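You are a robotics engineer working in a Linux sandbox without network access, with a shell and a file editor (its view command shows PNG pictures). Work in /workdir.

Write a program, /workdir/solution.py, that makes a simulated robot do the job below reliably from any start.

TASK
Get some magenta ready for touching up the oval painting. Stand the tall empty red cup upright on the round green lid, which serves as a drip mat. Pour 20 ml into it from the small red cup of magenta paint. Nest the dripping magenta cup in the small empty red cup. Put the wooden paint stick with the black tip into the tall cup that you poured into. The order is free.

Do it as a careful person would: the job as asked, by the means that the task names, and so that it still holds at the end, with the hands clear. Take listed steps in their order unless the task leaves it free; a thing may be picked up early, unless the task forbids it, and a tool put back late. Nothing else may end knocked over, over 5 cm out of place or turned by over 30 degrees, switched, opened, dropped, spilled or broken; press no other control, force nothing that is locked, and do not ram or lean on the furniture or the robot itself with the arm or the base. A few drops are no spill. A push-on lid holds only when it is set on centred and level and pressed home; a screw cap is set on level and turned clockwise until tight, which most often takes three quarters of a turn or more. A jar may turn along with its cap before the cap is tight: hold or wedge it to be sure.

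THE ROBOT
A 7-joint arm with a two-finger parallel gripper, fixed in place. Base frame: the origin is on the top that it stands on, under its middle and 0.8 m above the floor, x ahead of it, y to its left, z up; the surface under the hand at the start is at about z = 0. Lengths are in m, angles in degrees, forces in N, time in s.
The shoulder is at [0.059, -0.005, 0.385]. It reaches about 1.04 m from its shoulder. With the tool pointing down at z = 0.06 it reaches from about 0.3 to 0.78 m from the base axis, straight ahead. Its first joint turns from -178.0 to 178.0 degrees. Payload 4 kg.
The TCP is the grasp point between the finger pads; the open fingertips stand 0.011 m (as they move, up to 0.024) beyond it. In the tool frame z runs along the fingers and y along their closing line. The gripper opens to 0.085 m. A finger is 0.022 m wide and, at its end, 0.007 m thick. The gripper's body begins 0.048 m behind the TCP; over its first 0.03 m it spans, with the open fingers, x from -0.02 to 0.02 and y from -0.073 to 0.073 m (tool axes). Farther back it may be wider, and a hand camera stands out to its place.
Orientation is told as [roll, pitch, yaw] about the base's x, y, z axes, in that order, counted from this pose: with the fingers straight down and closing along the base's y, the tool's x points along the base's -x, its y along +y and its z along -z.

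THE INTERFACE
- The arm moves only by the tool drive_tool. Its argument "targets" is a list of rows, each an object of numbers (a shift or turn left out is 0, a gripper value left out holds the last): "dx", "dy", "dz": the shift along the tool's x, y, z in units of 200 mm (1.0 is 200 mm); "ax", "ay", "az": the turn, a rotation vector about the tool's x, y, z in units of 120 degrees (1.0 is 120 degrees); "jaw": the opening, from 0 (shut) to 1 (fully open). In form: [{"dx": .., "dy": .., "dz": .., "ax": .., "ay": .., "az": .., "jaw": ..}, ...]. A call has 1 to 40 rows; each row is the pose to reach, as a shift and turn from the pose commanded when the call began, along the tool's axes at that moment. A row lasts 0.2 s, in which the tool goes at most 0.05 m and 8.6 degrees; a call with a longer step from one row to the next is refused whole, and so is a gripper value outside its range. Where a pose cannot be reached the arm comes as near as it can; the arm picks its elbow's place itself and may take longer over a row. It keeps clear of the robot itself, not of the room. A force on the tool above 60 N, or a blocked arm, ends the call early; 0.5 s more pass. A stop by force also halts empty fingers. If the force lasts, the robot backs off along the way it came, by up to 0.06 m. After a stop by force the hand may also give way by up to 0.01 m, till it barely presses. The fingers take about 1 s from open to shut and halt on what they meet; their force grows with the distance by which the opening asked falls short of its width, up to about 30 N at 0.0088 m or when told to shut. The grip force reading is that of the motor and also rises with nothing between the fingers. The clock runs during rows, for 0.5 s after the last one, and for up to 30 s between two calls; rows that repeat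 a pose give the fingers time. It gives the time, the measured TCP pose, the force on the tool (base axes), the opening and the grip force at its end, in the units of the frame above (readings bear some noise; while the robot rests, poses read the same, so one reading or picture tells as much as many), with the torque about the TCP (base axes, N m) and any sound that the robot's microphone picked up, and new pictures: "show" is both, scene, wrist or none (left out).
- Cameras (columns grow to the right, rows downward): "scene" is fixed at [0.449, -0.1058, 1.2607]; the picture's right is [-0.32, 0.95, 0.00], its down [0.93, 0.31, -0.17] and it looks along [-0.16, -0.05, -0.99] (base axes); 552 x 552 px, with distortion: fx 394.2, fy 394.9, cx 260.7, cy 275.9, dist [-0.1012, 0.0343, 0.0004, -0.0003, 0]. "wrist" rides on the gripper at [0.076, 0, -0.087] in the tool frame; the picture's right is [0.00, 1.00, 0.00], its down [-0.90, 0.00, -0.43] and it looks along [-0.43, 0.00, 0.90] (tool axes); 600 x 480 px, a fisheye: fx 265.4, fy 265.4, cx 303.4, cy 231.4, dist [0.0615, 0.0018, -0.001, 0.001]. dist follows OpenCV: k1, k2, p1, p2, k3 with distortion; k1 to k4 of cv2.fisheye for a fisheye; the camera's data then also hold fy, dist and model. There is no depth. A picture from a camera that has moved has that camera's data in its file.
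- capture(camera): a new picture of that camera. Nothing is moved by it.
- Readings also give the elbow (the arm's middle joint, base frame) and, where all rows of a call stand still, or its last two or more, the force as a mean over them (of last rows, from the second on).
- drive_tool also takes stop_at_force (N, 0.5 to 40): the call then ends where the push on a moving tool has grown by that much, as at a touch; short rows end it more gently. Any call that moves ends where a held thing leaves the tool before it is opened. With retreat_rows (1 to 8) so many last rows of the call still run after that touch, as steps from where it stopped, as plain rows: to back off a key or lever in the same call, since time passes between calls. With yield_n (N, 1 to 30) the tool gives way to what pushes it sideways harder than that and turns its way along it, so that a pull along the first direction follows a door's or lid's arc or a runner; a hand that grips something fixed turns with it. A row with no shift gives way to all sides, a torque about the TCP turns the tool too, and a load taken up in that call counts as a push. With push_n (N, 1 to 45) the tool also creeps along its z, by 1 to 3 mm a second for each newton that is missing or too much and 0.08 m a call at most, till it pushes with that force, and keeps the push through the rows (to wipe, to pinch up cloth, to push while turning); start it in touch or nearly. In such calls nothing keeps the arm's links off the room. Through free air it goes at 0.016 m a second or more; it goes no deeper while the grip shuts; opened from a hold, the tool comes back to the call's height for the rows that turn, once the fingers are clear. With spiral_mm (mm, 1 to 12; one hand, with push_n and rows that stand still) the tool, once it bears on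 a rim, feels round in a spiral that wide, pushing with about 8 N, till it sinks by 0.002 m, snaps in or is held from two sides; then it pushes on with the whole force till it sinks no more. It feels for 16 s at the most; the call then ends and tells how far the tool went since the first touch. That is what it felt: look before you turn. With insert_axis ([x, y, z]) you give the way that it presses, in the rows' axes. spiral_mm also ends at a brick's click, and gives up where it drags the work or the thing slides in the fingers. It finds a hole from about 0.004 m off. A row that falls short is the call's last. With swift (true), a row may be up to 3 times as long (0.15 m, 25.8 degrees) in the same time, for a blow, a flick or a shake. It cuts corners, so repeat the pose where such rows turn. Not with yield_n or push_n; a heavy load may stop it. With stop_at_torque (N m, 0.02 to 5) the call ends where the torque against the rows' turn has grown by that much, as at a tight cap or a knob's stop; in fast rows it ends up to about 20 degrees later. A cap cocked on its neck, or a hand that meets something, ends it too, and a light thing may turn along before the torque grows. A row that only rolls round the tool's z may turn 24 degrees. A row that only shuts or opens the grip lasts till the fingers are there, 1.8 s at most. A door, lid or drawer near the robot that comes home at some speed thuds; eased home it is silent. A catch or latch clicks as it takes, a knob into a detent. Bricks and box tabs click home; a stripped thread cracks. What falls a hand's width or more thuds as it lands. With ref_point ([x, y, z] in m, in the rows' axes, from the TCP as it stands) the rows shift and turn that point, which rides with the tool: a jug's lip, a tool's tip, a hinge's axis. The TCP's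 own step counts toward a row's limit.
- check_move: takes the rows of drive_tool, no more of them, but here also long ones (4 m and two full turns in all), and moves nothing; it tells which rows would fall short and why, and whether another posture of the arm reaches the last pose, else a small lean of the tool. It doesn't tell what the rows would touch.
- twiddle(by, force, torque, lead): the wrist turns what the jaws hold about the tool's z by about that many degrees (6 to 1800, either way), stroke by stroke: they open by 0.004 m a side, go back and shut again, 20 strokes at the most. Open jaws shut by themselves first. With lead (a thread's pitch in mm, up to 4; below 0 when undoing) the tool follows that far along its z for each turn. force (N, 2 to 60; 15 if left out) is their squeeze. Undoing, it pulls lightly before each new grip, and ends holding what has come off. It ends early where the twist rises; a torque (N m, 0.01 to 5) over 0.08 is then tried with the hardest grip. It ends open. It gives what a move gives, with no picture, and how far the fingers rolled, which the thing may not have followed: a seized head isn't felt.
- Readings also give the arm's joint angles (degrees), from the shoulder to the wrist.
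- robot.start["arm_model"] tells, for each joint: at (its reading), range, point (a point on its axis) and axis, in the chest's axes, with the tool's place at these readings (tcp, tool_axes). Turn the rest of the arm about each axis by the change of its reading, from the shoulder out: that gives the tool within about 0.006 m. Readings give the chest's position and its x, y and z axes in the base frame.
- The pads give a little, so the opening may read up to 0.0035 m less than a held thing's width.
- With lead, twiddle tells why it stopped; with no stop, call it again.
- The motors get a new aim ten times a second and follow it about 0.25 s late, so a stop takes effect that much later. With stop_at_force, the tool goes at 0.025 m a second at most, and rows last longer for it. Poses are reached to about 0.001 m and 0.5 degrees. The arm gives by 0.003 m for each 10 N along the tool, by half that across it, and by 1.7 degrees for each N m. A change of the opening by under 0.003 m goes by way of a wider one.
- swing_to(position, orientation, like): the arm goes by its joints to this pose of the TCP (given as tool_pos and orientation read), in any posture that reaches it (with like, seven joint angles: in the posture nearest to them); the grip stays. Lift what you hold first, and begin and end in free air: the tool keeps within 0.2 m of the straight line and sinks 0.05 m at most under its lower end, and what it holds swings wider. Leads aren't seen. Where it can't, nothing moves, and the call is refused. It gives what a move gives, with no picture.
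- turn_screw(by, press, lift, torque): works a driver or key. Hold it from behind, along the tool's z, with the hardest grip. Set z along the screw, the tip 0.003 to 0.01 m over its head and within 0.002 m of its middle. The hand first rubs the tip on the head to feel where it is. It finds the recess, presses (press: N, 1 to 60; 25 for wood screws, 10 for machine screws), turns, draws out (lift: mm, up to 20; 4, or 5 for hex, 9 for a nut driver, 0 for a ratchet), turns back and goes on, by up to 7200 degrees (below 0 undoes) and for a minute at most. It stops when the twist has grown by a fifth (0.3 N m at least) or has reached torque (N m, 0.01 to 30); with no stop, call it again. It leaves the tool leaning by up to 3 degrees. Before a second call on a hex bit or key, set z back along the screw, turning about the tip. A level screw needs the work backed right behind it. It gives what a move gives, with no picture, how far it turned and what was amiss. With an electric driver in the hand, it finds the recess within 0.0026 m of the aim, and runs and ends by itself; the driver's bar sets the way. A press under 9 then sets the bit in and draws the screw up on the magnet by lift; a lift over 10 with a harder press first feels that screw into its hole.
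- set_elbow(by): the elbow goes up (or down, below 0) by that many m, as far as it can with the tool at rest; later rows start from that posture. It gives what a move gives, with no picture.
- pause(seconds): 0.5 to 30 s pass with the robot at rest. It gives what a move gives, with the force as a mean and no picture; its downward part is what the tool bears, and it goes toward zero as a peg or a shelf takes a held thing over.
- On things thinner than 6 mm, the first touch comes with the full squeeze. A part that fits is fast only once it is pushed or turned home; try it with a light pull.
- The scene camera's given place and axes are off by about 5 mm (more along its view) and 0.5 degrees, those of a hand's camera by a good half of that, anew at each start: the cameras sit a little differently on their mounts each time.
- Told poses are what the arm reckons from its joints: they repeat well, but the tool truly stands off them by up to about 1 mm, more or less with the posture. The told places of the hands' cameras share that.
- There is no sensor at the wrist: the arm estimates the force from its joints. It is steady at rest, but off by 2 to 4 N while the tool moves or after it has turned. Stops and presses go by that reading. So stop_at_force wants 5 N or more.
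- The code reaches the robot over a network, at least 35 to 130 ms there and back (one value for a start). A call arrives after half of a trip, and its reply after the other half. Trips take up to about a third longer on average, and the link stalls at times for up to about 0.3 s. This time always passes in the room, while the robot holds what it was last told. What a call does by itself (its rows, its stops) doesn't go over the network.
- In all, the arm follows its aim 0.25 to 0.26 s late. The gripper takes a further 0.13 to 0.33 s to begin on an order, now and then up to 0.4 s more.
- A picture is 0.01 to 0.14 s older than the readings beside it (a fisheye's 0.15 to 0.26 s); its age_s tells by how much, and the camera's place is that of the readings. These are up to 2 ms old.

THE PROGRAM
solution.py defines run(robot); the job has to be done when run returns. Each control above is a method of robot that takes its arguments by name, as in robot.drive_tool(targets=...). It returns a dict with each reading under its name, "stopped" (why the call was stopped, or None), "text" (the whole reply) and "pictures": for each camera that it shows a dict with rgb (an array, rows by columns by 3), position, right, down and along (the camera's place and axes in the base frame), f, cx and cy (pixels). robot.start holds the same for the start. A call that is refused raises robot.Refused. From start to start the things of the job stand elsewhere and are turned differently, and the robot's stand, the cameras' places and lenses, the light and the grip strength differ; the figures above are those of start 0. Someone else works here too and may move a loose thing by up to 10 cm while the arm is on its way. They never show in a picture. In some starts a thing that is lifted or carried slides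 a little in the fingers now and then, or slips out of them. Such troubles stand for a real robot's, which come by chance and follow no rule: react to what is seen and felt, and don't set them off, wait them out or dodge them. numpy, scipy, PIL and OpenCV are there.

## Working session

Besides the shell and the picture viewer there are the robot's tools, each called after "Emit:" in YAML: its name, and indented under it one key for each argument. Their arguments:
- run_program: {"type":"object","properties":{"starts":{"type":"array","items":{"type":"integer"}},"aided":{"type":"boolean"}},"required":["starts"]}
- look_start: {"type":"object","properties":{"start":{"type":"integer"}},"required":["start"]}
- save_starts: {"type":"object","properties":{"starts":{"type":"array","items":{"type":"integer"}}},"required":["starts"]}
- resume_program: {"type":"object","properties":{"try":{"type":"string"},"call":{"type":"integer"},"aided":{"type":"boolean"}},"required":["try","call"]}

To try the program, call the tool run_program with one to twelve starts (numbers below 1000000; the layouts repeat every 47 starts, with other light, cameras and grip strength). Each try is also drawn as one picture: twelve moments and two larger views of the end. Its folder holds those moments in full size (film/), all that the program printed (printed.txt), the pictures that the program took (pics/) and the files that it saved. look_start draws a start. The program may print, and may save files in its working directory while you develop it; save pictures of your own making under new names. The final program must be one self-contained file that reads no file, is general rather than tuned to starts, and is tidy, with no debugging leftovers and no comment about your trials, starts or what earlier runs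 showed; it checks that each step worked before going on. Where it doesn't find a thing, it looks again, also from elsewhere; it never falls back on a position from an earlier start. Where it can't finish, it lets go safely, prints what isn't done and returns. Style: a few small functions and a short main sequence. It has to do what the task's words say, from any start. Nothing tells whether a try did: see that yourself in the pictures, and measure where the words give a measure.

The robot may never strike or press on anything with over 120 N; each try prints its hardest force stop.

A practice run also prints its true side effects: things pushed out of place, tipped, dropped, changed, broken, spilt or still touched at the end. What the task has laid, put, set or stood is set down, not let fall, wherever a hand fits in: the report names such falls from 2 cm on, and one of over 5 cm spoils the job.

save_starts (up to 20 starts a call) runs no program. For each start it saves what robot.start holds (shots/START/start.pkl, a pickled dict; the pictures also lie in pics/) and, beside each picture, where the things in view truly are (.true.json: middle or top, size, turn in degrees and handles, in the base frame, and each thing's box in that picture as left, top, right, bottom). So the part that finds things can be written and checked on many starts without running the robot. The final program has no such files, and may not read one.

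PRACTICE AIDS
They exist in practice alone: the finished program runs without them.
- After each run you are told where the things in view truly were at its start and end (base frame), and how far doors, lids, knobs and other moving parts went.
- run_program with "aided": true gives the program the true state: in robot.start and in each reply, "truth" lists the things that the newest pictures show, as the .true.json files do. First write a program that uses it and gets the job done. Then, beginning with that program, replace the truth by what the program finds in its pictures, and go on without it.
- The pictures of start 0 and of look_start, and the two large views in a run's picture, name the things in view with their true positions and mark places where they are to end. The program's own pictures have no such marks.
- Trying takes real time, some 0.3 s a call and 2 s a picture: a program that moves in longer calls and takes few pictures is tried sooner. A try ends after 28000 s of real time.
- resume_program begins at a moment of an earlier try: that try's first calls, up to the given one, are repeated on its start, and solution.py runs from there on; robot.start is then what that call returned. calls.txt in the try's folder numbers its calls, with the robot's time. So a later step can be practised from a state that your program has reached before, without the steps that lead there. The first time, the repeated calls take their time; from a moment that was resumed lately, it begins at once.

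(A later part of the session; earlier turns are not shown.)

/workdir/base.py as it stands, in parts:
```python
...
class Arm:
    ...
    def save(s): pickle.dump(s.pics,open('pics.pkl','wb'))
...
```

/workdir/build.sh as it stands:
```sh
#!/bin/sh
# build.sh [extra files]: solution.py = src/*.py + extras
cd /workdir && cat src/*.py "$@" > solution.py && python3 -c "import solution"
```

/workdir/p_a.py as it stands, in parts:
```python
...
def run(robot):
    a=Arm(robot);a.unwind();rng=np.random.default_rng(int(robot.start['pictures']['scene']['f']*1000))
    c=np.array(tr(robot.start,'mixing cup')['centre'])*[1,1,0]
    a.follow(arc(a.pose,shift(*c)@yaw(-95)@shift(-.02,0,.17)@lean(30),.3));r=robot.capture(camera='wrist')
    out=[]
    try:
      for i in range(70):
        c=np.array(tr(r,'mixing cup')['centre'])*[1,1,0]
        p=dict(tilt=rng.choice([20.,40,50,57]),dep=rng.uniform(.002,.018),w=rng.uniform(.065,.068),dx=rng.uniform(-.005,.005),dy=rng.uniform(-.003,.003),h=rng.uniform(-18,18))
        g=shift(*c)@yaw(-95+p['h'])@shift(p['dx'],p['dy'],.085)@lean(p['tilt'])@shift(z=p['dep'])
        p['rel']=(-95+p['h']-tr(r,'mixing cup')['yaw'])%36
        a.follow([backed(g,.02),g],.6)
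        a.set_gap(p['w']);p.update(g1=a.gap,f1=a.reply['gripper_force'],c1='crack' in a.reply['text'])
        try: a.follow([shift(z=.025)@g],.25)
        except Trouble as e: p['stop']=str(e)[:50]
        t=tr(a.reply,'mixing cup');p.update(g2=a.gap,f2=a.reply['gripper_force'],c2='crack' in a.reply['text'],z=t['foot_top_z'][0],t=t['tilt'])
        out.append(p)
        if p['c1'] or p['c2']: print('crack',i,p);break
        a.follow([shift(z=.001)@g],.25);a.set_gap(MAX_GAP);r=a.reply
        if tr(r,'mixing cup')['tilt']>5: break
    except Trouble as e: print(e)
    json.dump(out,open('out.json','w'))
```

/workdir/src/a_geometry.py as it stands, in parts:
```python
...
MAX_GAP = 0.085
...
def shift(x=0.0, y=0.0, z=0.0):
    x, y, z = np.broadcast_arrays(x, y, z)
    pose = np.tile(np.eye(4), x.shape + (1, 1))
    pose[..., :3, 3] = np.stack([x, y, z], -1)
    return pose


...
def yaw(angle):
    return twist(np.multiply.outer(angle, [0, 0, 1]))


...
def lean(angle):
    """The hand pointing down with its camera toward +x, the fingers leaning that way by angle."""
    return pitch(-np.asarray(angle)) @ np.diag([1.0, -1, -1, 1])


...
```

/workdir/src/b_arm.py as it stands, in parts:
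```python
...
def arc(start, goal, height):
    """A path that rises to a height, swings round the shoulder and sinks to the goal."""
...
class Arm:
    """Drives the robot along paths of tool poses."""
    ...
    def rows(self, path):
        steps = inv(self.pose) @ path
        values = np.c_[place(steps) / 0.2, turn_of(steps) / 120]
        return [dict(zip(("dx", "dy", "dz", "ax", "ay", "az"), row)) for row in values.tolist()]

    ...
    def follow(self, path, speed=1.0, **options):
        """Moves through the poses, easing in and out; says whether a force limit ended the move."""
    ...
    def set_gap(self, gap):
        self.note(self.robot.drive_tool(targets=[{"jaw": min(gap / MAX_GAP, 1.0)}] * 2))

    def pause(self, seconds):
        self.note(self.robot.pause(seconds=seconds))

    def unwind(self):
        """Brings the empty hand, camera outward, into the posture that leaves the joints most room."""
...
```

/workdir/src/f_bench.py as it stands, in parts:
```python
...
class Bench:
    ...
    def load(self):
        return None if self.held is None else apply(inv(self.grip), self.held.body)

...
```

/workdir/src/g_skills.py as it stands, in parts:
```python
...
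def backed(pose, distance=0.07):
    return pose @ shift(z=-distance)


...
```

```bash
cd /workdir; cat > an1.py <<'E'
import json,glob,sys,numpy as np
D=[]
for f in sorted(glob.glob(sys.argv[1]+'/out.json')):
    d=json.load(open(f));print(f,len(d))
    for i,p in enumerate(d):
        p['last']=i==len(d)-1;D.append(p)
        odd=p['c1'] or p['c2'] or p['z']<.018 or p['t']>3 or 'stop' in p or max(p['f1'],p['f2'])>7.5 or abs(p['g1']-p['g2'])>.0007
        if odd or (p['last'] and len(d)<70): print('  %2d'%i,' '.join('%s %.1f'%(k,p[k]*(1e3 if k in('dep','w','dx','dy','g1','g2','z') else 1)) for k in('tilt','dep','w','dx','dy','rel','g1','f1','g2','f2','z','t')),p['c1'],p['c2'],'stop' in p)
print(len(D))
E
python3 an1.py 'runs/021_*'; python3 -c "import mujoco" ; pip list 2>/dev/null | wc -l
```

```text
runs/021_start197/out.json 48
   3 tilt 57.0 dep 11.8 w 67.7 dx 1.2 dy 0.9 rel 32.0 g1 67.6 f1 0.0 g2 67.6 f2 0.1 z 0.0 t 0.0 False False False
   5 tilt 50.0 dep 16.1 w 66.8 dx 4.8 dy -0.8 rel 35.4 g1 67.2 f1 0.1 g2 67.2 f2 0.0 z 0.0 t 0.0 False False False
  10 tilt 57.0 dep 17.9 w 66.5 dx -0.7 dy -1.0 rel 4.2 g1 66.8 f1 0.0 g2 66.8 f2 0.0 z 0.0 t 0.0 False False False
  16 tilt 20.0 dep 6.0 w 67.8 dx -1.9 dy -1.8 rel 0.3 g1 68.4 f1 0.0 g2 68.4 f2 0.0 z 0.0 t 0.0 False False False
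  22 tilt 40.0 dep 15.4 w 66.9 dx -3.3 dy -1.1 rel 24.9 g1 68.0 f1 1.0 g2 67.6 f2 0.0 z 0.0 t 0.0 False False False
  23 tilt 40.0 dep 3.2 w 67.4 dx 2.8 dy 2.7 rel 25.1 g1 67.2 f1 0.1 g2 67.2 f2 0.1 z 0.0 t 0.0 False False False
  24 tilt 50.0 dep 8.9 w 66.4 dx -1.6 dy 1.3 rel 35.3 g1 66.4 f1 0.2 g2 66.4 f2 0.0 z 0.0 t 0.0 False False False
  27 tilt 50.0 dep 6.3 w 65.9 dx 1.3 dy 0.6 rel 5.7 g1 66.4 f1 0.1 g2 66.4 f2 0.1 z 0.0 t 0.0 False False False
  29 tilt 20.0 dep 11.8 w 67.2 dx -0.3 dy -2.4 rel 29.2 g1 67.2 f1 0.1 g2 67.2 f2 0.1 z 0.0 t 0.0 False False False
  31 tilt 57.0 dep 6.7 w 65.8 dx 0.9 dy -2.4 rel 3.3 g1 66.4 f1 0.0 g2 66.4 f2 0.2 z 0.0 t 0.0 False False False
  32 tilt 20.0 dep 16.2 w 66.8 dx 0.7 dy -1.8 rel 10.7 g1 67.2 f1 0.0 g2 67.2 f2 0.1 z 0.0 t 0.0 False False False
  33 tilt 57.0 dep 16.3 w 67.3 dx -3.2 dy 0.7 rel 25.0 g1 67.2 f1 0.1 g2 67.2 f2 0.0 z 0.0 t 0.0 False False False
  35 tilt 40.0 dep 8.4 w 67.9 dx -3.4 dy -1.4 rel 27.0 g1 68.0 f1 0.0 g2 68.0 f2 0.0 z 0.0 t 0.0 False False False
  39 tilt 20.0 dep 4.3 w 65.3 dx -3.1 dy -1.5 rel 34.1 g1 65.2 f1 0.1 g2 65.2 f2 0.0 z 0.0 t 0.0 False False False
  40 tilt 50.0 dep 9.7 w 67.6 dx 3.6 dy -1.9 rel 27.7 g1 68.4 f1 0.2 g2 68.4 f2 0.0 z 0.0 t 0.0 False False False
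  42 tilt 57.0 dep 9.7 w 67.2 dx -2.8 dy 2.7 rel 7.1 g1 67.2 f1 0.1 g2 67.2 f2 0.0 z 0.0 t 0.0 False False False
  43 tilt 50.0 dep 17.2 w 65.9 dx -3.1 dy 2.7 rel 21.5 g1 67.2 f1 1.3 g2 66.8 f2 0.0 z 0.0 t 0.0 False False False
  44 tilt 20.0 dep 13.9 w 66.1 dx 4.5 dy -3.0 rel 3.2 g1 66.0 f1 0.0 g2 66.0 f2 0.2 z 0.0 t 0.0 False False False
  45 tilt 40.0 dep 4.1 w 65.7 dx -1.5 dy -2.6 rel 5.8 g1 66.0 f1 0.0 g2 66.0 f2 0.1 z 0.0 t 0.0 False False False
  47 tilt 20.0 dep 7.6 w 65.7 dx -4.2 dy -2.0 rel 24.4 g1 65.6 f1 0.0 g2 66.4 f2 0.1 z 0.0 t 0.0 True False False
runs/021_start244/out.json 70
   7 tilt 40.0 dep 5.4 w 67.7 dx -2.7 dy -0.6 rel 30.8 g1 67.9 f1 0.0 g2 67.9 f2 0.1 z 0.0 t 0.0 False False False
   8 tilt 57.0 dep 17.9 w 67.9 dx -0.6 dy -2.9 rel 9.7 g1 67.9 f1 0.0 g2 67.9 f2 0.1 z 0.0 t 0.0 False False False
   9 tilt 57.0 dep 6.1 w 65.2 dx -0.2 dy 0.4 rel 29.6 g1 66.1 f1 0.0 g2 66.1 f2 0.0 z 0.0 t 0.0 False False False
  10 tilt 20.0 dep 14.2 w 67.6 dx -3.7 dy 0.9 rel 13.4 g1 67.9 f1 0.0 g2 67.9 f2 0.1 z 0.0 t 0.0 False False False
  15 tilt 50.0 dep 4.8 w 65.7 dx -0.9 dy 2.2 rel 5.7 g1 66.4 f1 0.0 g2 66.4 f2 0.2 z 0.0 t 0.0 False False False
  16 tilt 57.0 dep 7.7 w 68.0 dx -3.5 dy -0.9 rel 5.1 g1 68.4 f1 0.0 g2 68.4 f2 0.0 z 0.0 t 0.0 False False False
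  17 tilt 20.0 dep 3.3 w 67.7 dx -0.4 dy 2.9 rel 11.6 g1 68.4 f1 0.0 g2 68.4 f2 0.0 z 0.0 t 0.0 False False False
  18 tilt 40.0 dep 7.8 w 67.8 dx 1.2 dy 2.7 rel 18.5 g1 68.4 f1 0.1 g2 68.4 f2 0.0 z 0.0 t 0.0 False False False
  19 tilt 40.0 dep 3.2 w 65.2 dx -2.3 dy -1.5 rel 32.2 g1 65.3 f1 0.1 g2 65.3 f2 0.1 z 0.0 t 0.0 False False False
  20 tilt 50.0 dep 17.1 w 65.5 dx 2.4 dy -1.0 rel 19.8 g1 66.1 f1 0.0 g2 66.1 f2 0.1 z 0.0 t 0.0 False False False
  21 tilt 50.0 dep 5.3 w 67.4 dx -0.8 dy 0.2 rel 25.3 g1 67.3 f1 0.1 g2 67.3 f2 0.0 z 0.0 t 0.0 False False False
  22 tilt 50.0 dep 2.7 w 65.1 dx -3.2 dy 2.2 rel 30.2 g1 65.3 f1 0.1 g2 65.3 f2 0.1 z 0.0 t 0.0 False False False
  23 tilt 57.0 dep 4.9 w 65.6 dx 2.1 dy -0.2 rel 27.6 g1 66.4 f1 0.0 g2 66.4 f2 0.1 z 0.0 t 0.0 False False False
  24 tilt 57.0 dep 4.9 w 68.0 dx 3.1 dy 2.7 rel 7.2 g1 68.4 f1 0.1 g2 68.4 f2 0.0 z 0.0 t 0.0 False False False
  25 tilt 40.0 dep 11.9 w 66.3 dx 4.1 dy 1.5 rel 26.5 g1 66.4 f1 0.0 g2 66.4 f2 0.1 z 0.0 t 0.0 False False False
  26 tilt 50.0 dep 13.4 w 67.5 dx 3.7 dy -2.0 rel 13.0 g1 67.3 f1 0.1 g2 67.3 f2 0.0 z 0.0 t 0.0 False False False
  27 tilt 40.0 dep 17.7 w 67.3 dx -0.6 dy 2.3 rel 24.5 g1 67.3 f1 0.1 g2 67.3 f2 0.0 z 0.0 t 0.0 False False False
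  28 tilt 57.0 dep 14.5 w 67.9 dx -3.9 dy -1.0 rel 4.3 g1 67.9 f1 0.1 g2 67.9 f2 0.0 z 0.0 t 0.0 False False False
  29 tilt 50.0 dep 13.9 w 65.7 dx 0.6 dy -2.0 rel 15.7 g1 66.1 f1 0.2 g2 66.1 f2 0.0 z 0.0 t 0.0 False False False
  30 tilt 57.0 dep 15.7 w 65.1 dx 3.9 dy 0.9 rel 4.5 g1 65.3 f1 0.0 g2 65.3 f2 0.0 z 0.0 t 0.0 False False False
  31 tilt 50.0 dep 16.5 w 65.1 dx 2.4 dy 0.5 rel 31.6 g1 65.3 f1 0.1 g2 65.3 f2 0.1 z 0.0 t 0.0 False False False
  32 tilt 20.0 dep 17.8 w 65.8 dx 5.0 dy -0.8 rel 33.9 g1 66.1 f1 0.0 g2 66.1 f2 0.1 z 0.0 t 0.0 False False False
  33 tilt 20.0 dep 3.0 w 65.6 dx -4.4 dy -0.8 rel 11.6 g1 66.1 f1 0.0 g2 66.1 f2 0.0 z 0.0 t 0.0 False False False
  34 tilt 40.0 dep 15.2 w 67.6 dx -1.1 dy -1.3 rel 8.7 g1 67.9 f1 0.1 g2 67.9 f2 0.0 z 0.0 t 0.0 False False False
  35 tilt 57.0 dep 9.0 w 67.5 dx -4.6 dy 0.3 rel 7.9 g1 67.9 f1 0.0 g2 67.9 f2 0.1 z 0.0 t 0.0 False False False
  36 tilt 57.0 dep 16.3 w 66.1 dx 0.4 dy -2.8 rel 2.8 g1 66.1 f1 0.1 g2 66.1 f2 0.0 z 0.0 t 0.0 False False False
  37 tilt 50.0 dep 12.5 w 66.0 dx 2.4 dy 2.2 rel 32.9 g1 66.1 f1 0.0 g2 66.1 f2 0.0 z 0.0 t 0.0 False False False
  38 tilt 20.0 dep 8.2 w 67.5 dx 3.3 dy -2.3 rel 32.8 g1 67.9 f1 0.1 g2 67.9 f2 0.2 z 0.0 t 0.0 False False False
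  39 tilt 20.0 dep 10.0 w 67.1 dx -4.1 dy 3.0 rel 34.9 g1 67.3 f1 0.1 g2 67.3 f2 0.0 z 0.0 t 0.0 False False False
  40 tilt 50.0 dep 12.5 w 67.8 dx 3.2 dy -0.9 rel 11.0 g1 67.9 f1 0.1 g2 67.9 f2 0.0 z 0.0 t 0.0 False False False
  41 tilt 57.0 dep 11.1 w 66.7 dx -2.0 dy -1.9 rel 11.5 g1 67.3 f1 0.1 g2 67.3 f2 0.1 z 0.0 t 0.0 False False False
  42 tilt 50.0 dep 2.9 w 67.6 dx 2.3 dy 2.8 rel 15.4 g1 67.9 f1 0.0 g2 67.9 f2 0.1 z 0.0 t 0.0 False False False
  43 tilt 57.0 dep 11.4 w 66.6 dx 1.6 dy 0.2 rel 6.2 g1 67.3 f1 0.1 g2 67.3 f2 0.1 z 0.0 t 0.0 False False False
  44 tilt 40.0 dep 11.0 w 66.2 dx -3.3 dy -2.3 rel 34.2 g1 66.1 f1 0.0 g2 66.1 f2 0.0 z 0.0 t 0.0 False False False
  45 tilt 40.0 dep 17.5 w 67.7 dx 1.4 dy -0.6 rel 5.3 g1 67.9 f1 0.1 g2 67.9 f2 0.1 z 0.0 t 0.0 False False False
  46 tilt 40.0 dep 17.1 w 67.3 dx -3.7 dy -2.1 rel 34.6 g1 67.9 f1 0.1 g2 67.9 f2 0.2 z 0.0 t 0.0 False False False
  47 tilt 20.0 dep 9.2 w 66.5 dx -3.9 dy -1.6 rel 2.5 g1 67.3 f1 0.0 g2 67.3 f2 0.0 z 0.0 t 0.0 False False False
  48 tilt 40.0 dep 9.3 w 65.6 dx -0.5 dy -2.3 rel 12.4 g1 66.1 f1 0.1 g2 66.1 f2 0.1 z 0.0 t 0.0 False False False
  49 tilt 20.0 dep 4.4 w 66.1 dx 0.9 dy -2.9 rel 17.5 g1 66.1 f1 0.1 g2 66.1 f2 0.0 z 0.0 t 0.0 False False False
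  50 tilt 20.0 dep 6.6 w 66.0 dx -1.7 dy 1.4 rel 29.0 g1 66.1 f1 0.0 g2 66.1 f2 0.0 z 0.0 t 0.0 False False False
  51 tilt 40.0 dep 10.5 w 67.7 dx 4.1 dy -2.1 rel 19.7 g1 67.9 f1 0.0 g2 67.9 f2 0.1 z 0.0 t 0.0 False False False
  52 tilt 57.0 dep 13.6 w 67.5 dx 3.0 dy 1.6 rel 4.4 g1 67.9 f1 0.1 g2 67.9 f2 0.1 z 0.0 t 0.0 False False False
  53 tilt 40.0 dep 4.4 w 66.9 dx 3.8 dy -1.2 rel 34.0 g1 66.7 f1 0.0 g2 66.7 f2 0.1 z 0.0 t 0.0 False False False
  54 tilt 50.0 dep 8.2 w 67.2 dx -2.9 dy 1.1 rel 29.2 g1 66.7 f1 0.1 g2 66.7 f2 0.0 z 0.0 t 0.0 False False False
  55 tilt 50.0 dep 14.6 w 66.7 dx -3.4 dy 0.5 rel 9.5 g1 66.7 f1 0.0 g2 66.7 f2 0.0 z 0.0 t 0.0 False False False
  56 tilt 20.0 dep 8.4 w 65.0 dx -2.5 dy 2.7 rel 10.5 g1 64.7 f1 0.0 g2 64.7 f2 0.0 z 0.0 t 0.0 False False False
  57 tilt 57.0 dep 11.7 w 65.7 dx -4.0 dy -2.8 rel 1.6 g1 66.1 f1 0.0 g2 66.1 f2 0.0 z 0.0 t 0.0 False False False
  58 tilt 20.0 dep 11.5 w 65.0 dx -4.2 dy -2.3 rel 31.6 g1 64.7 f1 0.1 g2 64.7 f2 0.0 z 0.0 t 0.0 False False False
  59 tilt 50.0 dep 7.1 w 65.3 dx 0.3 dy -1.8 rel 23.1 g1 66.1 f1 0.1 g2 66.1 f2 0.1 z 0.0 t 0.0 False False False
  60 tilt 20.0 dep 3.1 w 66.3 dx 1.6 dy -0.1 rel 33.3 g1 66.7 f1 0.0 g2 66.7 f2 0.0 z 0.0 t 0.0 False False False
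  61 tilt 40.0 dep 13.0 w 67.0 dx -2.3 dy 2.1 rel 19.2 g1 66.7 f1 0.0 g2 66.7 f2 0.1 z 0.0 t 0.0 False False False
  62 tilt 50.0 dep 17.5 w 66.2 dx 1.7 dy -1.9 rel 27.8 g1 66.1 f1 0.1 g2 66.1 f2 0.1 z 0.0 t 0.0 False False False
  63 tilt 57.0 dep 14.0 w 67.6 dx -3.7 dy -1.5 rel 34.7 g1 67.9 f1 0.1 g2 67.9 f2 0.0 z 0.0 t 0.0 False False False
  64 tilt 57.0 dep 4.6 w 65.9 dx -4.5 dy -1.9 rel 12.1 g1 66.1 f1 0.1 g2 66.1 f2 0.0 z 0.0 t 0.0 False False False
  65 tilt 50.0 dep 2.8 w 67.4 dx -1.7 dy 0.5 rel 7.0 g1 67.9 f1 0.0 g2 67.9 f2 0.0 z 0.0 t 0.0 False False False
  66 tilt 20.0 dep 17.1 w 65.5 dx -3.9 dy 2.5 rel 23.2 g1 66.1 f1 0.1 g2 66.1 f2 0.2 z 0.0 t 0.0 False False False
  67 tilt 57.0 dep 6.5 w 67.0 dx -0.3 dy 2.8 rel 15.8 g1 66.7 f1 0.1 g2 66.7 f2 0.1 z 0.0 t 0.0 False False False
  68 tilt 57.0 dep 6.5 w 66.7 dx 3.6 dy -1.8 rel 32.7 g1 66.7 f1 0.1 g2 66.7 f2 0.1 z 0.0 t 0.0 False False False
  69 tilt 57.0 dep 6.2 w 65.8 dx 4.1 dy 2.2 rel 31.7 g1 66.1 f1 0.1 g2 66.1 f2 0.0 z 0.0 t 0.0 False False False
runs/021_start291/out.json 6
   0 tilt 20.0 dep 16.6 w 66.6 dx -1.5 dy -0.8 rel 6.5 g1 64.0 f1 19.3 g2 66.8 f2 0.2 z 0.0 t 0.0 False False True
   2 tilt 20.0 dep 4.3 w 65.6 dx 3.9 dy -0.4 rel 2.2 g1 65.9 f1 0.2 g2 65.9 f2 0.1 z 7.0 t 1.0 False False False
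   3 tilt 40.0 dep 11.0 w 67.5 dx -3.7 dy -1.5 rel 27.5 g1 68.0 f1 0.1 g2 68.0 f2 0.0 z 0.0 t 0.0 False False False
   5 tilt 50.0 dep 2.4 w 65.5 dx -3.4 dy 2.3 rel 18.0 g1 67.6 f1 2.4 g2 66.8 f2 1.7 z 24.0 t 0.0 False False False
runs/021_start338/out.json 8
   7 tilt 40.0 dep 11.5 w 66.9 dx 1.4 dy 0.2 rel 29.6 g1 67.6 f1 5.0 g2 67.2 f2 0.0 z 0.0 t 0.0 False True True
runs/021_start385/out.json 13
   6 tilt 40.0 dep 3.2 w 66.8 dx -1.4 dy 2.4 rel 5.0 g1 66.4 f1 0.0 g2 66.4 f2 0.0 z 0.0 t 0.0 False False False
   7 tilt 57.0 dep 16.6 w 66.9 dx 4.7 dy 1.5 rel 8.5 g1 67.2 f1 0.0 g2 67.2 f2 0.0 z 0.0 t 0.0 False False False
   9 tilt 20.0 dep 10.3 w 65.8 dx 1.2 dy -0.5 rel 33.6 g1 66.4 f1 0.0 g2 66.4 f2 0.0 z 0.0 t 0.0 False False False
  11 tilt 50.0 dep 14.9 w 66.6 dx 0.8 dy -1.9 rel 0.0 g1 66.8 f1 0.2 g2 66.8 f2 0.1 z 0.0 t 0.0 False False False
  12 tilt 57.0 dep 16.8 w 65.5 dx 3.1 dy 0.5 rel 22.5 g1 66.0 f1 0.1 g2 66.0 f2 0.1 z 0.0 t 0.0 True False False
runs/021_start56/out.json 2
   1 tilt 50.0 dep 8.7 w 65.8 dx -3.6 dy 0.6 rel 9.6 g1 67.6 f1 3.8 g2 62.9 f2 26.2 z 23.0 t 0.0 False False False
147
0
```

```bash
cd /workdir; sed -n '1,/^def run/p' runs/012_start56/solution.py | grep -n -A14 -E "def (jaw|go)\b" | head -60; ls runs/021_start244/film; head -12 runs/021_start244/calls.txt; sed -n 8,20p runs/012_start56/calls.txt
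```

```text
21:    def go(s,p,R,step=0.04,turn=7.5,jaw=None,hold=0,**kw):
22-        while True:
23-            rows=s.rows(p,R,step,turn)
24-            if jaw is not None:
25-                for q in rows:q['jaw']=jaw
26-            if len(rows)+hold<=40: break
27-            s.note(s.robot.drive_tool(targets=rows[:30]))
28-        return s.note(s.robot.drive_tool(targets=rows+[rows[-1]]*hold,**kw))
29:    def jaw(s,j,n=1,**kw):
30-        return s.note(s.robot.drive_tool(targets=[{'jaw':j}]*n,**kw))
31-    def snap(s,c='wrist'):
32-        r=s.robot.capture(camera=c)
33-        p=r['pictures'][c]
34-        s.pics.append(dict(p,cam=c,tool_pos=s.r['tool_pos'],orientation=s.r['orientation'],gap=s.r['finger_gap'],t=r.get('t')))
35-        return r
36-    def save(s): pickle.dump(s.pics,open('pics.pkl','wb'))
37-def tr(r,name):
38-    for t in r['truth']:
39-        if t['name']==name: return t
40-def show(r,tag=''):
41-    print(tag,r['t'],r['tool_pos'],r['orientation'],'gap',r['finger_gap'],r['gripper_force'],'F',r['wrist_force'],r['stopped'],r['joint angles'],[l for l in r['text'].split('\n') if 'sound' in l or 'reach' in l or 'hear' in l])
42-def swing(a,K,p,R,q0):
43-    q=np.radians(q0)[None]
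00_0s.png
01_24s.png
02_61s.png
03_86s.png
04_111s.png
05_141s.png
06_197s.png
07_245s.png
08_305s.png
09_378s.png
10_524s.png
11_605s.png
1 6.5 s swing_to
2 9.7 s drive_tool
3 9.8 s capture
4 11.8 s drive_tool
5 13.6 s drive_tool
6 15.2 s drive_tool
7 16.8 s drive_tool
8 18.4 s drive_tool
9 21.0 s drive_tool
10 22.6 s drive_tool
11 24.2 s drive_tool
12 25.8 s drive_tool
8 15.9 s drive_tool
9 17.1 s drive_tool
10 18.1 s drive_tool
11 18.8 s drive_tool
12 20.2 s drive_tool
13 21.1 s drive_tool
14 22.3 s drive_tool
15 23.3 s drive_tool
16 24.1 s drive_tool
17 25.2 s drive_tool
18 26.6 s drive_tool
19 27.9 s drive_tool
20 28.9 s drive_tool
```

```bash
cd /workdir; python3 - <<'E'
from PIL import Image
ims=[Image.open(f'runs/021_start{s}/film.png').convert('RGB').crop((690,600,1230,1000)) for s in (244,56,338,291)]
M=Image.new('RGB',(1080,800))
for k,i in enumerate(ims): M.paste(i,(k%2*540,k//2*400))
M.save('v/m.jpg',quality=92)
E
```

```text
(no output)
```

View /workdir/v/m.jpg

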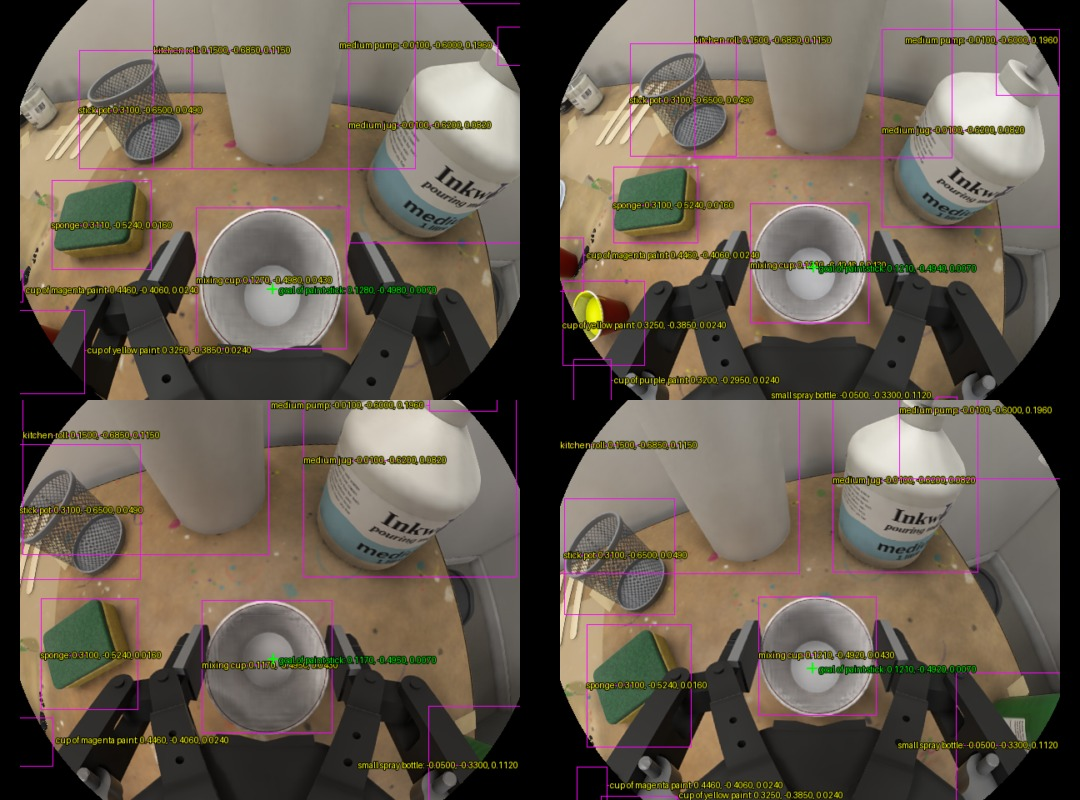

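```bash
cd /workdir; sed -i 's/min(gap \/ MAX_GAP, 1.0)}\] \* 2/min(gap \/ MAX_GAP, 1.0)}]/' src/b_arm.py; sed -i 's/range(70)/range(40)/' p_a.py; sed -i 's/len(d)<70/len(d)<40/' an1.py; ./build.sh p_a.py; grep -n '"jaw"' solution.py
```

```text
210:        self.note(self.robot.drive_tool(targets=[{"jaw": min(gap / MAX_GAP, 1.0)}]))
```

Emit:
run_program:
  starts: [56,244,291,338]
  aided: true

```text
start 56: the program ran to its end; ended at 22 s after 9 calls; force stops 0; side effects: none; picture: runs/022_start56/film.png
truly, at the start (base frame, m): mixing cup middle [0.12, -0.488, 0.043], turned -16.0 degrees; tub lid middle [0.734, 0.009, 0.005], turned -146.0 degrees; cup of magenta paint middle [0.446, -0.406, 0.024], turned -32.0 degrees; spare paint cup middle [0.444, -0.225, 0.024], turned 49.0 degrees; paint stick middle [0.563, -0.004, 0.001], turned 142.0 degrees; cup of black paint middle [0.305, -0.185, 0.043], turned 180.0 degrees; cup of purple paint middle [0.32, -0.295, 0.024], turned 111.0 degrees; oval painting middle [0.682, -0.273, 0.063], turned 165.0 degrees; cup of yellow paint middle [0.325, -0.385, 0.024], turned 110.0 degrees
truly, at the end (base frame, m): mixing cup middle [0.066, -0.39, 0.043], turned -14.0 degrees; tub lid middle [0.734, 0.009, 0.005], turned -146.0 degrees; cup of magenta paint middle [0.446, -0.406, 0.024], turned -32.0 degrees; spare paint cup middle [0.444, -0.225, 0.024], turned 49.0 degrees; paint stick middle [0.563, -0.004, 0.001], turned 142.0 degrees; small spray bottle middle [-0.05, -0.33, 0.112], turned -90.0 degrees; medium jug middle [-0.01, -0.62, 0.082], turned 180.0 degrees; medium pump middle [-0.01, -0.6, 0.196], slid to -0.0 (shut 0.0, open 0.013); kitchen scale middle [0.13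, -0.24, 0.009], turned 180.0 degrees; small spray bottle trigger middle [-0.05, -0.299, 0.18], turned to -0.0 degrees (shut 0.0, open 20.0); sponge middle [0.31, -0.524, 0.016]; kitchen roll middle [0.15, -0.685, 0.115], turned 180.0 degrees; cup of yellow paint middle [0.325, -0.385, 0.024], turned 110.0 degrees; cup of purple paint middle [0.32, -0.295, 0.024], turned 111.0 degrees; stick pot middle [0.31, -0.65, 0.049], turned 180.0 degrees; kitchen scale tare button middle [0.075, -0.154, 0.019], slid to -0.0 (shut 0.0, open 0.002)
truly, parts that move: medium pump slides from 0 (shut) to 13 (open) mm: -0 at the start, -0 to -0 on the way, -0 at the end; small spray bottle trigger turns from 0 (shut) to 20 (open) degrees: -0 at the start, -0 to -0 on the way, -0 at the end; kitchen scale tare button slides from 0 (shut) to 2 (open) mm: -0 at the start, -0 to -0 on the way, -0 at the end
the arm fell short of its aim

start 244: the program ran to its end; ended at 98 s after 56 calls; force stops 0; side effects: cup mix broken; picture: runs/022_start244/film.png
truly, at the start (base frame, m): mixing cup middle [0.12, -0.488, 0.043], turned -16.0 degrees; tub lid middle [0.734, 0.009, 0.005], turned -146.0 degrees; cup of magenta paint middle [0.446, -0.406, 0.024], turned -32.0 degrees; spare paint cup middle [0.444, -0.225, 0.024], turned 49.0 degrees; paint stick middle [0.563, -0.004, 0.001], turned 142.0 degrees; cup of yellow paint middle [0.325, -0.385, 0.024], turned 110.0 degrees; small spray bottle trigger middle [-0.05, -0.299, 0.18], turned to -0.0 degrees (shut 0.0, open 20.0); cup of purple paint middle [0.32, -0.295, 0.024], turned 111.0 degrees; medium pump middle [-0.01, -0.6, 0.196], slid to -0.0 (shut 0.0, open 0.013); cup of black paint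 middle [0.305, -0.185, 0.043], turned -180.0 degrees; sponge middle [0.311, -0.524, 0.016]; kitchen roll middle [0.15, -0.685, 0.115], turned -180.0 degrees; kitchen scale middle [0.13, -0.24, 0.009], turned 180.0 degrees; small spray bottle middle [-0.05, -0.33, 0.112], turned -90.0 degrees
truly, at the end (base frame, m): mixing cup middle [0.124, -0.491, 0.043], turned -11.0 degrees; tub lid middle [0.734, 0.009, 0.005], turned -146.0 degrees; cup of magenta paint middle [0.446, -0.406, 0.024], turned -32.0 degrees; spare paint cup middle [0.444, -0.225, 0.024], turned 49.0 degrees; paint stick middle [0.563, -0.004, 0.001], turned 142.0 degrees; medium jug middle [-0.01, -0.62, 0.082], turned -180.0 degrees; kitchen roll middle [0.15, -0.685, 0.115], turned -180.0 degrees; medium pump middle [-0.01, -0.6, 0.196], slid to -0.0 (shut 0.0, open 0.013); sponge middle [0.311, -0.524, 0.016]; small spray bottle middle [-0.05, -0.33, 0.112], turned -90.0 degrees; cup of yellow paint middle [0.325, -0.385, 0.024], turned 110.0 degrees; stick pot middle [0.31, -0.65, 0.049], turned 180.0 degrees; kitchen scale middle [0.13, -0.24, 0.009], turned 180.0 degrees; cup of purple paint middle [0.32, -0.295, 0.024], turned 111.0 degrees; kitchen scale tare button middle [0.075, -0.154, 0.019], slid to -0.0 (shut 0.0, open 0.002); dial middle [-0.04, -0.18, 0.048], turned to 0.0 degrees (shut 0.0, open 355.0)
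truly, parts that move: small spray bottle trigger turns from 0 (shut) to 20 (open) degrees: -0 at the start, -0 to -0 on the way, -0 at the end; medium pump slides from 0 (shut) to 13 (open) mm: -0 at the start, -0 to -0 on the way, -0 at the end; kitchen scale tare button slides from 0 (shut) to 2 (open) mm: -0 at the start, -0 to -0 on the way, -0 at the end; dial turns from 0 (shut) to 355 (open) degrees: 0 at the start, 0 to 0 on the way, 0 at the end
crack 10 {'tilt': np.float64(20.0), 'dep': 0.014163396505245307, 'w': 0.06757157113538119, 'dx': -0.003708367173360594, 'dy': 0.0008651753991214856, 'h': -13.595694336556186, 'rel': 11.404305663443807, 'g1': 0.0679, 'f1': 0.0, 'c1': True, 'g2': 0.0679, 'f2': 0.1, 'c2': False, 'z': 0.0, 't': 0}

start 291: the program ran to its end; ended at 105 s after 61 calls; force stops 0; side effects: cup mix broken; picture: runs/022_start291/film.png
truly, at the start (base frame, m): mixing cup middle [0.12, -0.488, 0.043], turned -16.0 degrees; tub lid middle [0.734, 0.009, 0.005], turned -146.0 degrees; cup of magenta paint middle [0.446, -0.406, 0.024], turned -32.0 degrees; spare paint cup middle [0.444, -0.225, 0.024], turned 49.0 degrees; paint stick middle [0.563, -0.004, 0.001], turned 142.0 degrees; cup of purple paint middle [0.32, -0.295, 0.024], turned 111.0 degrees; oval painting middle [0.682, -0.273, 0.063], turned 165.0 degrees; cup of black paint middle [0.305, -0.185, 0.043], turned 180.0 degrees; cup of yellow paint middle [0.325, -0.385, 0.024], turned 110.0 degrees; yoghurt pot middle [0.583, -0.473, 0.03], turned -37.0 degrees
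truly, at the end (base frame, m): mixing cup middle [0.125, -0.495, 0.043], turned -11.0 degrees; tub lid middle [0.734, 0.009, 0.005], turned -146.0 degrees; cup of magenta paint middle [0.446, -0.406, 0.024], turned -32.0 degrees; spare paint cup middle [0.444, -0.225, 0.024], turned 49.0 degrees; paint stick middle [0.563, -0.004, 0.001], turned 142.0 degrees; medium jug middle [-0.01, -0.62, 0.082], turned 180.0 degrees; kitchen roll middle [0.15, -0.685, 0.115], turned 180.0 degrees; medium pump middle [-0.01, -0.6, 0.196], slid to -0.0 (shut 0.0, open 0.013); sponge middle [0.31, -0.524, 0.016]; small spray bottle middle [-0.05, -0.33, 0.112], turned -90.0 degrees; cup of yellow paint middle [0.325, -0.385, 0.024], turned 110.0 degrees; stick pot middle [0.31, -0.65, 0.049], turned 180.0 degrees; kitchen scale middle [0.13, -0.24, 0.009], turned 180.0 degrees; cup of purple paint middle [0.32, -0.295, 0.024], turned 111.0 degrees; kitchen scale tare button middle [0.075, -0.154, 0.019], slid to -0.0 (shut 0.0, open 0.002); dial middle [-0.04, -0.18, 0.048], turned to 0.0 degrees (shut 0.0, open 355.0)
truly, parts that move: medium pump slides from 0 (shut) to 13 (open) mm: -0 at the start, -0 to -0 on the way, -0 at the end; small spray bottle trigger turns from 0 (shut) to 20 (open) degrees: -0 at the start, -0 to -0 on the way, -0 at the end; kitchen scale tare button slides from 0 (shut) to 2 (open) mm: -0 at the start, -0 to -0 on the way, -0 at the end; dial turns from 0 (shut) to 355 (open) degrees: 0 at the start, 0 to 0 on the way, 0 at the end
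crack 11 {'tilt': np.float64(57.0), 'dep': 0.002603693383132862, 'w': 0.06663289734406014, 'dx': 0.0027874278145345504, 'dy': 0.00230217603048429, 'h': 14.744001878580093, 'rel': 6.744001878580093, 'g1': 0.0659, 'f1': 19.4, 'c1': False, 'stop': 'stopped in row 3: the held thing left the tool; th', 'g2': 0.0664, 'f2': 0.0, 'c2': True, 'z': 0.0, 't': 0}

start 338: the program ran to its end; ended at 172 s after 101 calls; force stops 0; side effects: cup mix broken; picture: runs/022_start338/film.png
truly, at the start (base frame, m): mixing cup middle [0.12, -0.488, 0.043], turned -16.0 degrees; tub lid middle [0.734, 0.009, 0.005], turned -146.0 degrees; cup of magenta paint middle [0.446, -0.406, 0.024], turned -32.0 degrees; spare paint cup middle [0.444, -0.225, 0.024], turned 49.0 degrees; paint stick middle [0.563, -0.004, 0.001], turned 142.0 degrees; cup of black paint middle [0.305, -0.185, 0.043], turned 180.0 degrees; cup of purple paint middle [0.32, -0.295, 0.024], turned 111.0 degrees; cup of yellow paint middle [0.325, -0.385, 0.024], turned 110.0 degrees; oval painting middle [0.682, -0.273, 0.063], turned 165.0 degrees
truly, at the end (base frame, m): mixing cup middle [0.117, -0.497, 0.043], turned -15.0 degrees; tub lid middle [0.734, 0.009, 0.005], turned -146.0 degrees; cup of magenta paint middle [0.446, -0.406, 0.024], turned -32.0 degrees; spare paint cup middle [0.444, -0.225, 0.024], turned 49.0 degrees; paint stick middle [0.563, -0.004, 0.001], turned 142.0 degrees; medium jug middle [-0.01, -0.62, 0.082], turned 180.0 degrees; kitchen roll middle [0.15, -0.685, 0.115], turned 180.0 degrees; medium pump middle [-0.01, -0.6, 0.196], slid to -0.0 (shut 0.0, open 0.013); sponge middle [0.31, -0.524, 0.016]; small spray bottle middle [-0.05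, -0.33, 0.112], turned -90.0 degrees; cup of yellow paint middle [0.325, -0.385, 0.024], turned 110.0 degrees; stick pot middle [0.31, -0.65, 0.049], turned 180.0 degrees; kitchen scale middle [0.13, -0.24, 0.009], turned 180.0 degrees; small spray bottle trigger middle [-0.05, -0.299, 0.18], turned to -0.0 degrees (shut 0.0, open 20.0); cup of purple paint middle [0.32, -0.295, 0.024], turned 111.0 degrees; kitchen scale tare button middle [0.075, -0.154, 0.019], slid to -0.0 (shut 0.0, open 0.002)
truly, parts that move: medium pump slides from 0 (shut) to 13 (open) mm: -0 at the start, -0 to -0 on the way, -0 at the end; small spray bottle trigger turns from 0 (shut) to 20 (open) degrees: -0 at the start, -0 to -0 on the way, -0 at the end; kitchen scale tare button slides from 0 (shut) to 2 (open) mm: -0 at the start, -0 to -0 on the way, -0 at the end; dial turns from 0 (shut) to 355 (open) degrees: 0 at the start, 0 to 0 on the way, 0 at the end
crack 19 {'tilt': np.float64(20.0), 'dep': 0.016071193726621746, 'w': 0.06691218905295855, 'dx': -0.00492582658099918, 'dy': -0.001917932382620439, 'h': -17.863498906824642, 'rel': 12.136501093175355, 'g1': 0.0685, 'f1': 2.7, 'c1': False, 'g2': 0.0715, 'f2': 0.0, 'c2': True, 'z': 0.007, 't': 0}
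```

```bash
cd /workdir; python3 an1.py 'runs/022_*' | cut -c1-140 | awk 'NR<50'
```

```text
runs/022_start244/out.json 11
  10 tilt 20.0 dep 14.2 w 67.6 dx -3.7 dy 0.9 rel 11.4 g1 67.9 f1 0.0 g2 67.9 f2 0.1 z 0.0 t 0.0 True False False
runs/022_start291/out.json 12
   8 tilt 40.0 dep 11.4 w 66.7 dx -4.3 dy -0.9 rel 3.5 g1 80.4 f1 0.0 g2 67.6 f2 1.7 z 24.0 t 0.0 False False False
  11 tilt 57.0 dep 2.6 w 66.6 dx 2.8 dy 2.3 rel 6.7 g1 65.9 f1 19.4 g2 66.4 f2 0.0 z 0.0 t 0.0 False True True
runs/022_start338/out.json 20
   2 tilt 50.0 dep 16.3 w 66.6 dx 2.1 dy -1.5 rel 15.0 g1 78.8 f1 0.1 g2 68.0 f2 4.4 z 0.0 t 0.0 False False True
  19 tilt 20.0 dep 16.1 w 66.9 dx -4.9 dy -1.9 rel 12.1 g1 68.5 f1 2.7 g2 71.5 f2 0.0 z 7.0 t 0.0 False True False
runs/022_start56/out.json 1
   0 tilt 50.0 dep 11.5 w 65.7 dx -4.1 dy 1.5 rel 31.2 g1 66.4 f1 0.1 g2 66.4 f2 0.0 z 0.0 t 0.0 False False False
44
```

```bash
cd /workdir; sed -i 's/min(gap \/ MAX_GAP, 1.0)}\]))/min(gap \/ MAX_GAP, 1.0)}] * 2))/' src/b_arm.py
cat > p_a.py <<'E'
import json
def tr(r,n): return [t for t in r['truth'] if t['name']==n][0]
def run(robot):
    a=Arm(robot);a.unwind();rng=np.random.default_rng(int(robot.start['pictures']['scene']['f']*1000))
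    c=np.array(tr(robot.start,'mixing cup')['centre'])*[1,1,0]
    a.follow(arc(a.pose,shift(*c)@yaw(-95)@shift(-.02,0,.17)@lean(30),.3));r=robot.capture(camera='wrist')
    out=[]
    try:
      for i in range(45):
        c=np.array(tr(r,'mixing cup')['centre'])*[1,1,0]
        p=dict(tilt=rng.choice([20.,40,50,57]),dep=rng.uniform(.005,.015),dx=rng.uniform(-.004,.004),dy=rng.uniform(-.002,.002),h=rng.uniform(-18,18))
        g=shift(*c)@yaw(-95+p['h'])@shift(p['dx'],p['dy'],.085)@lean(p['tilt'])@shift(z=p['dep'])
        p['rel']=(-95+p['h']-tr(r,'mixing cup')['yaw'])%36
        a.follow([backed(g,.02),g],.6);p['seq']=[];p['c1']=False
        for w in np.arange(.0705,.064,-.0008):
            a.set_gap(w);p['c1']|='crack' in a.reply['text'];p['seq'].append((w,a.gap,a.reply['gripper_force'],a.reply['t']))
            if a.reply['gripper_force']>=.7: break
        p.update(w=w,g1=a.gap,f1=a.reply['gripper_force'])
        try: a.follow([shift(z=.025)@g],.25);p['c2']='crack' in a.reply['text'];a.pause(4)
        except Trouble as e: p['stop']=str(e)[:50]
        t=tr(a.reply,'mixing cup');p.update(g2=a.gap,f2=a.reply['gripper_force'],c2=p.get('c2') or 'crack' in a.reply['text'],z=t['foot_top_z'][0],t=t['tilt'],rel2=(-95+p['h']-t['yaw'])%36)
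        out.append(p)
        if p['c1'] or p['c2']: print('crack',i);break
        try: a.follow([shift(z=.001)@g],.25)
        except Trouble as e: pass
        a.set_gap(MAX_GAP);r=a.reply
        if tr(r,'mixing cup')['tilt']>5: break
    except Trouble as e: print(e)
    json.dump(out,open('out.json','w'))
E
./build.sh p_a.py; sed -i 's/len(d)<40/len(d)<45/; s/>7.5/>3.5/' an1.py
```

```text
(no output)
```

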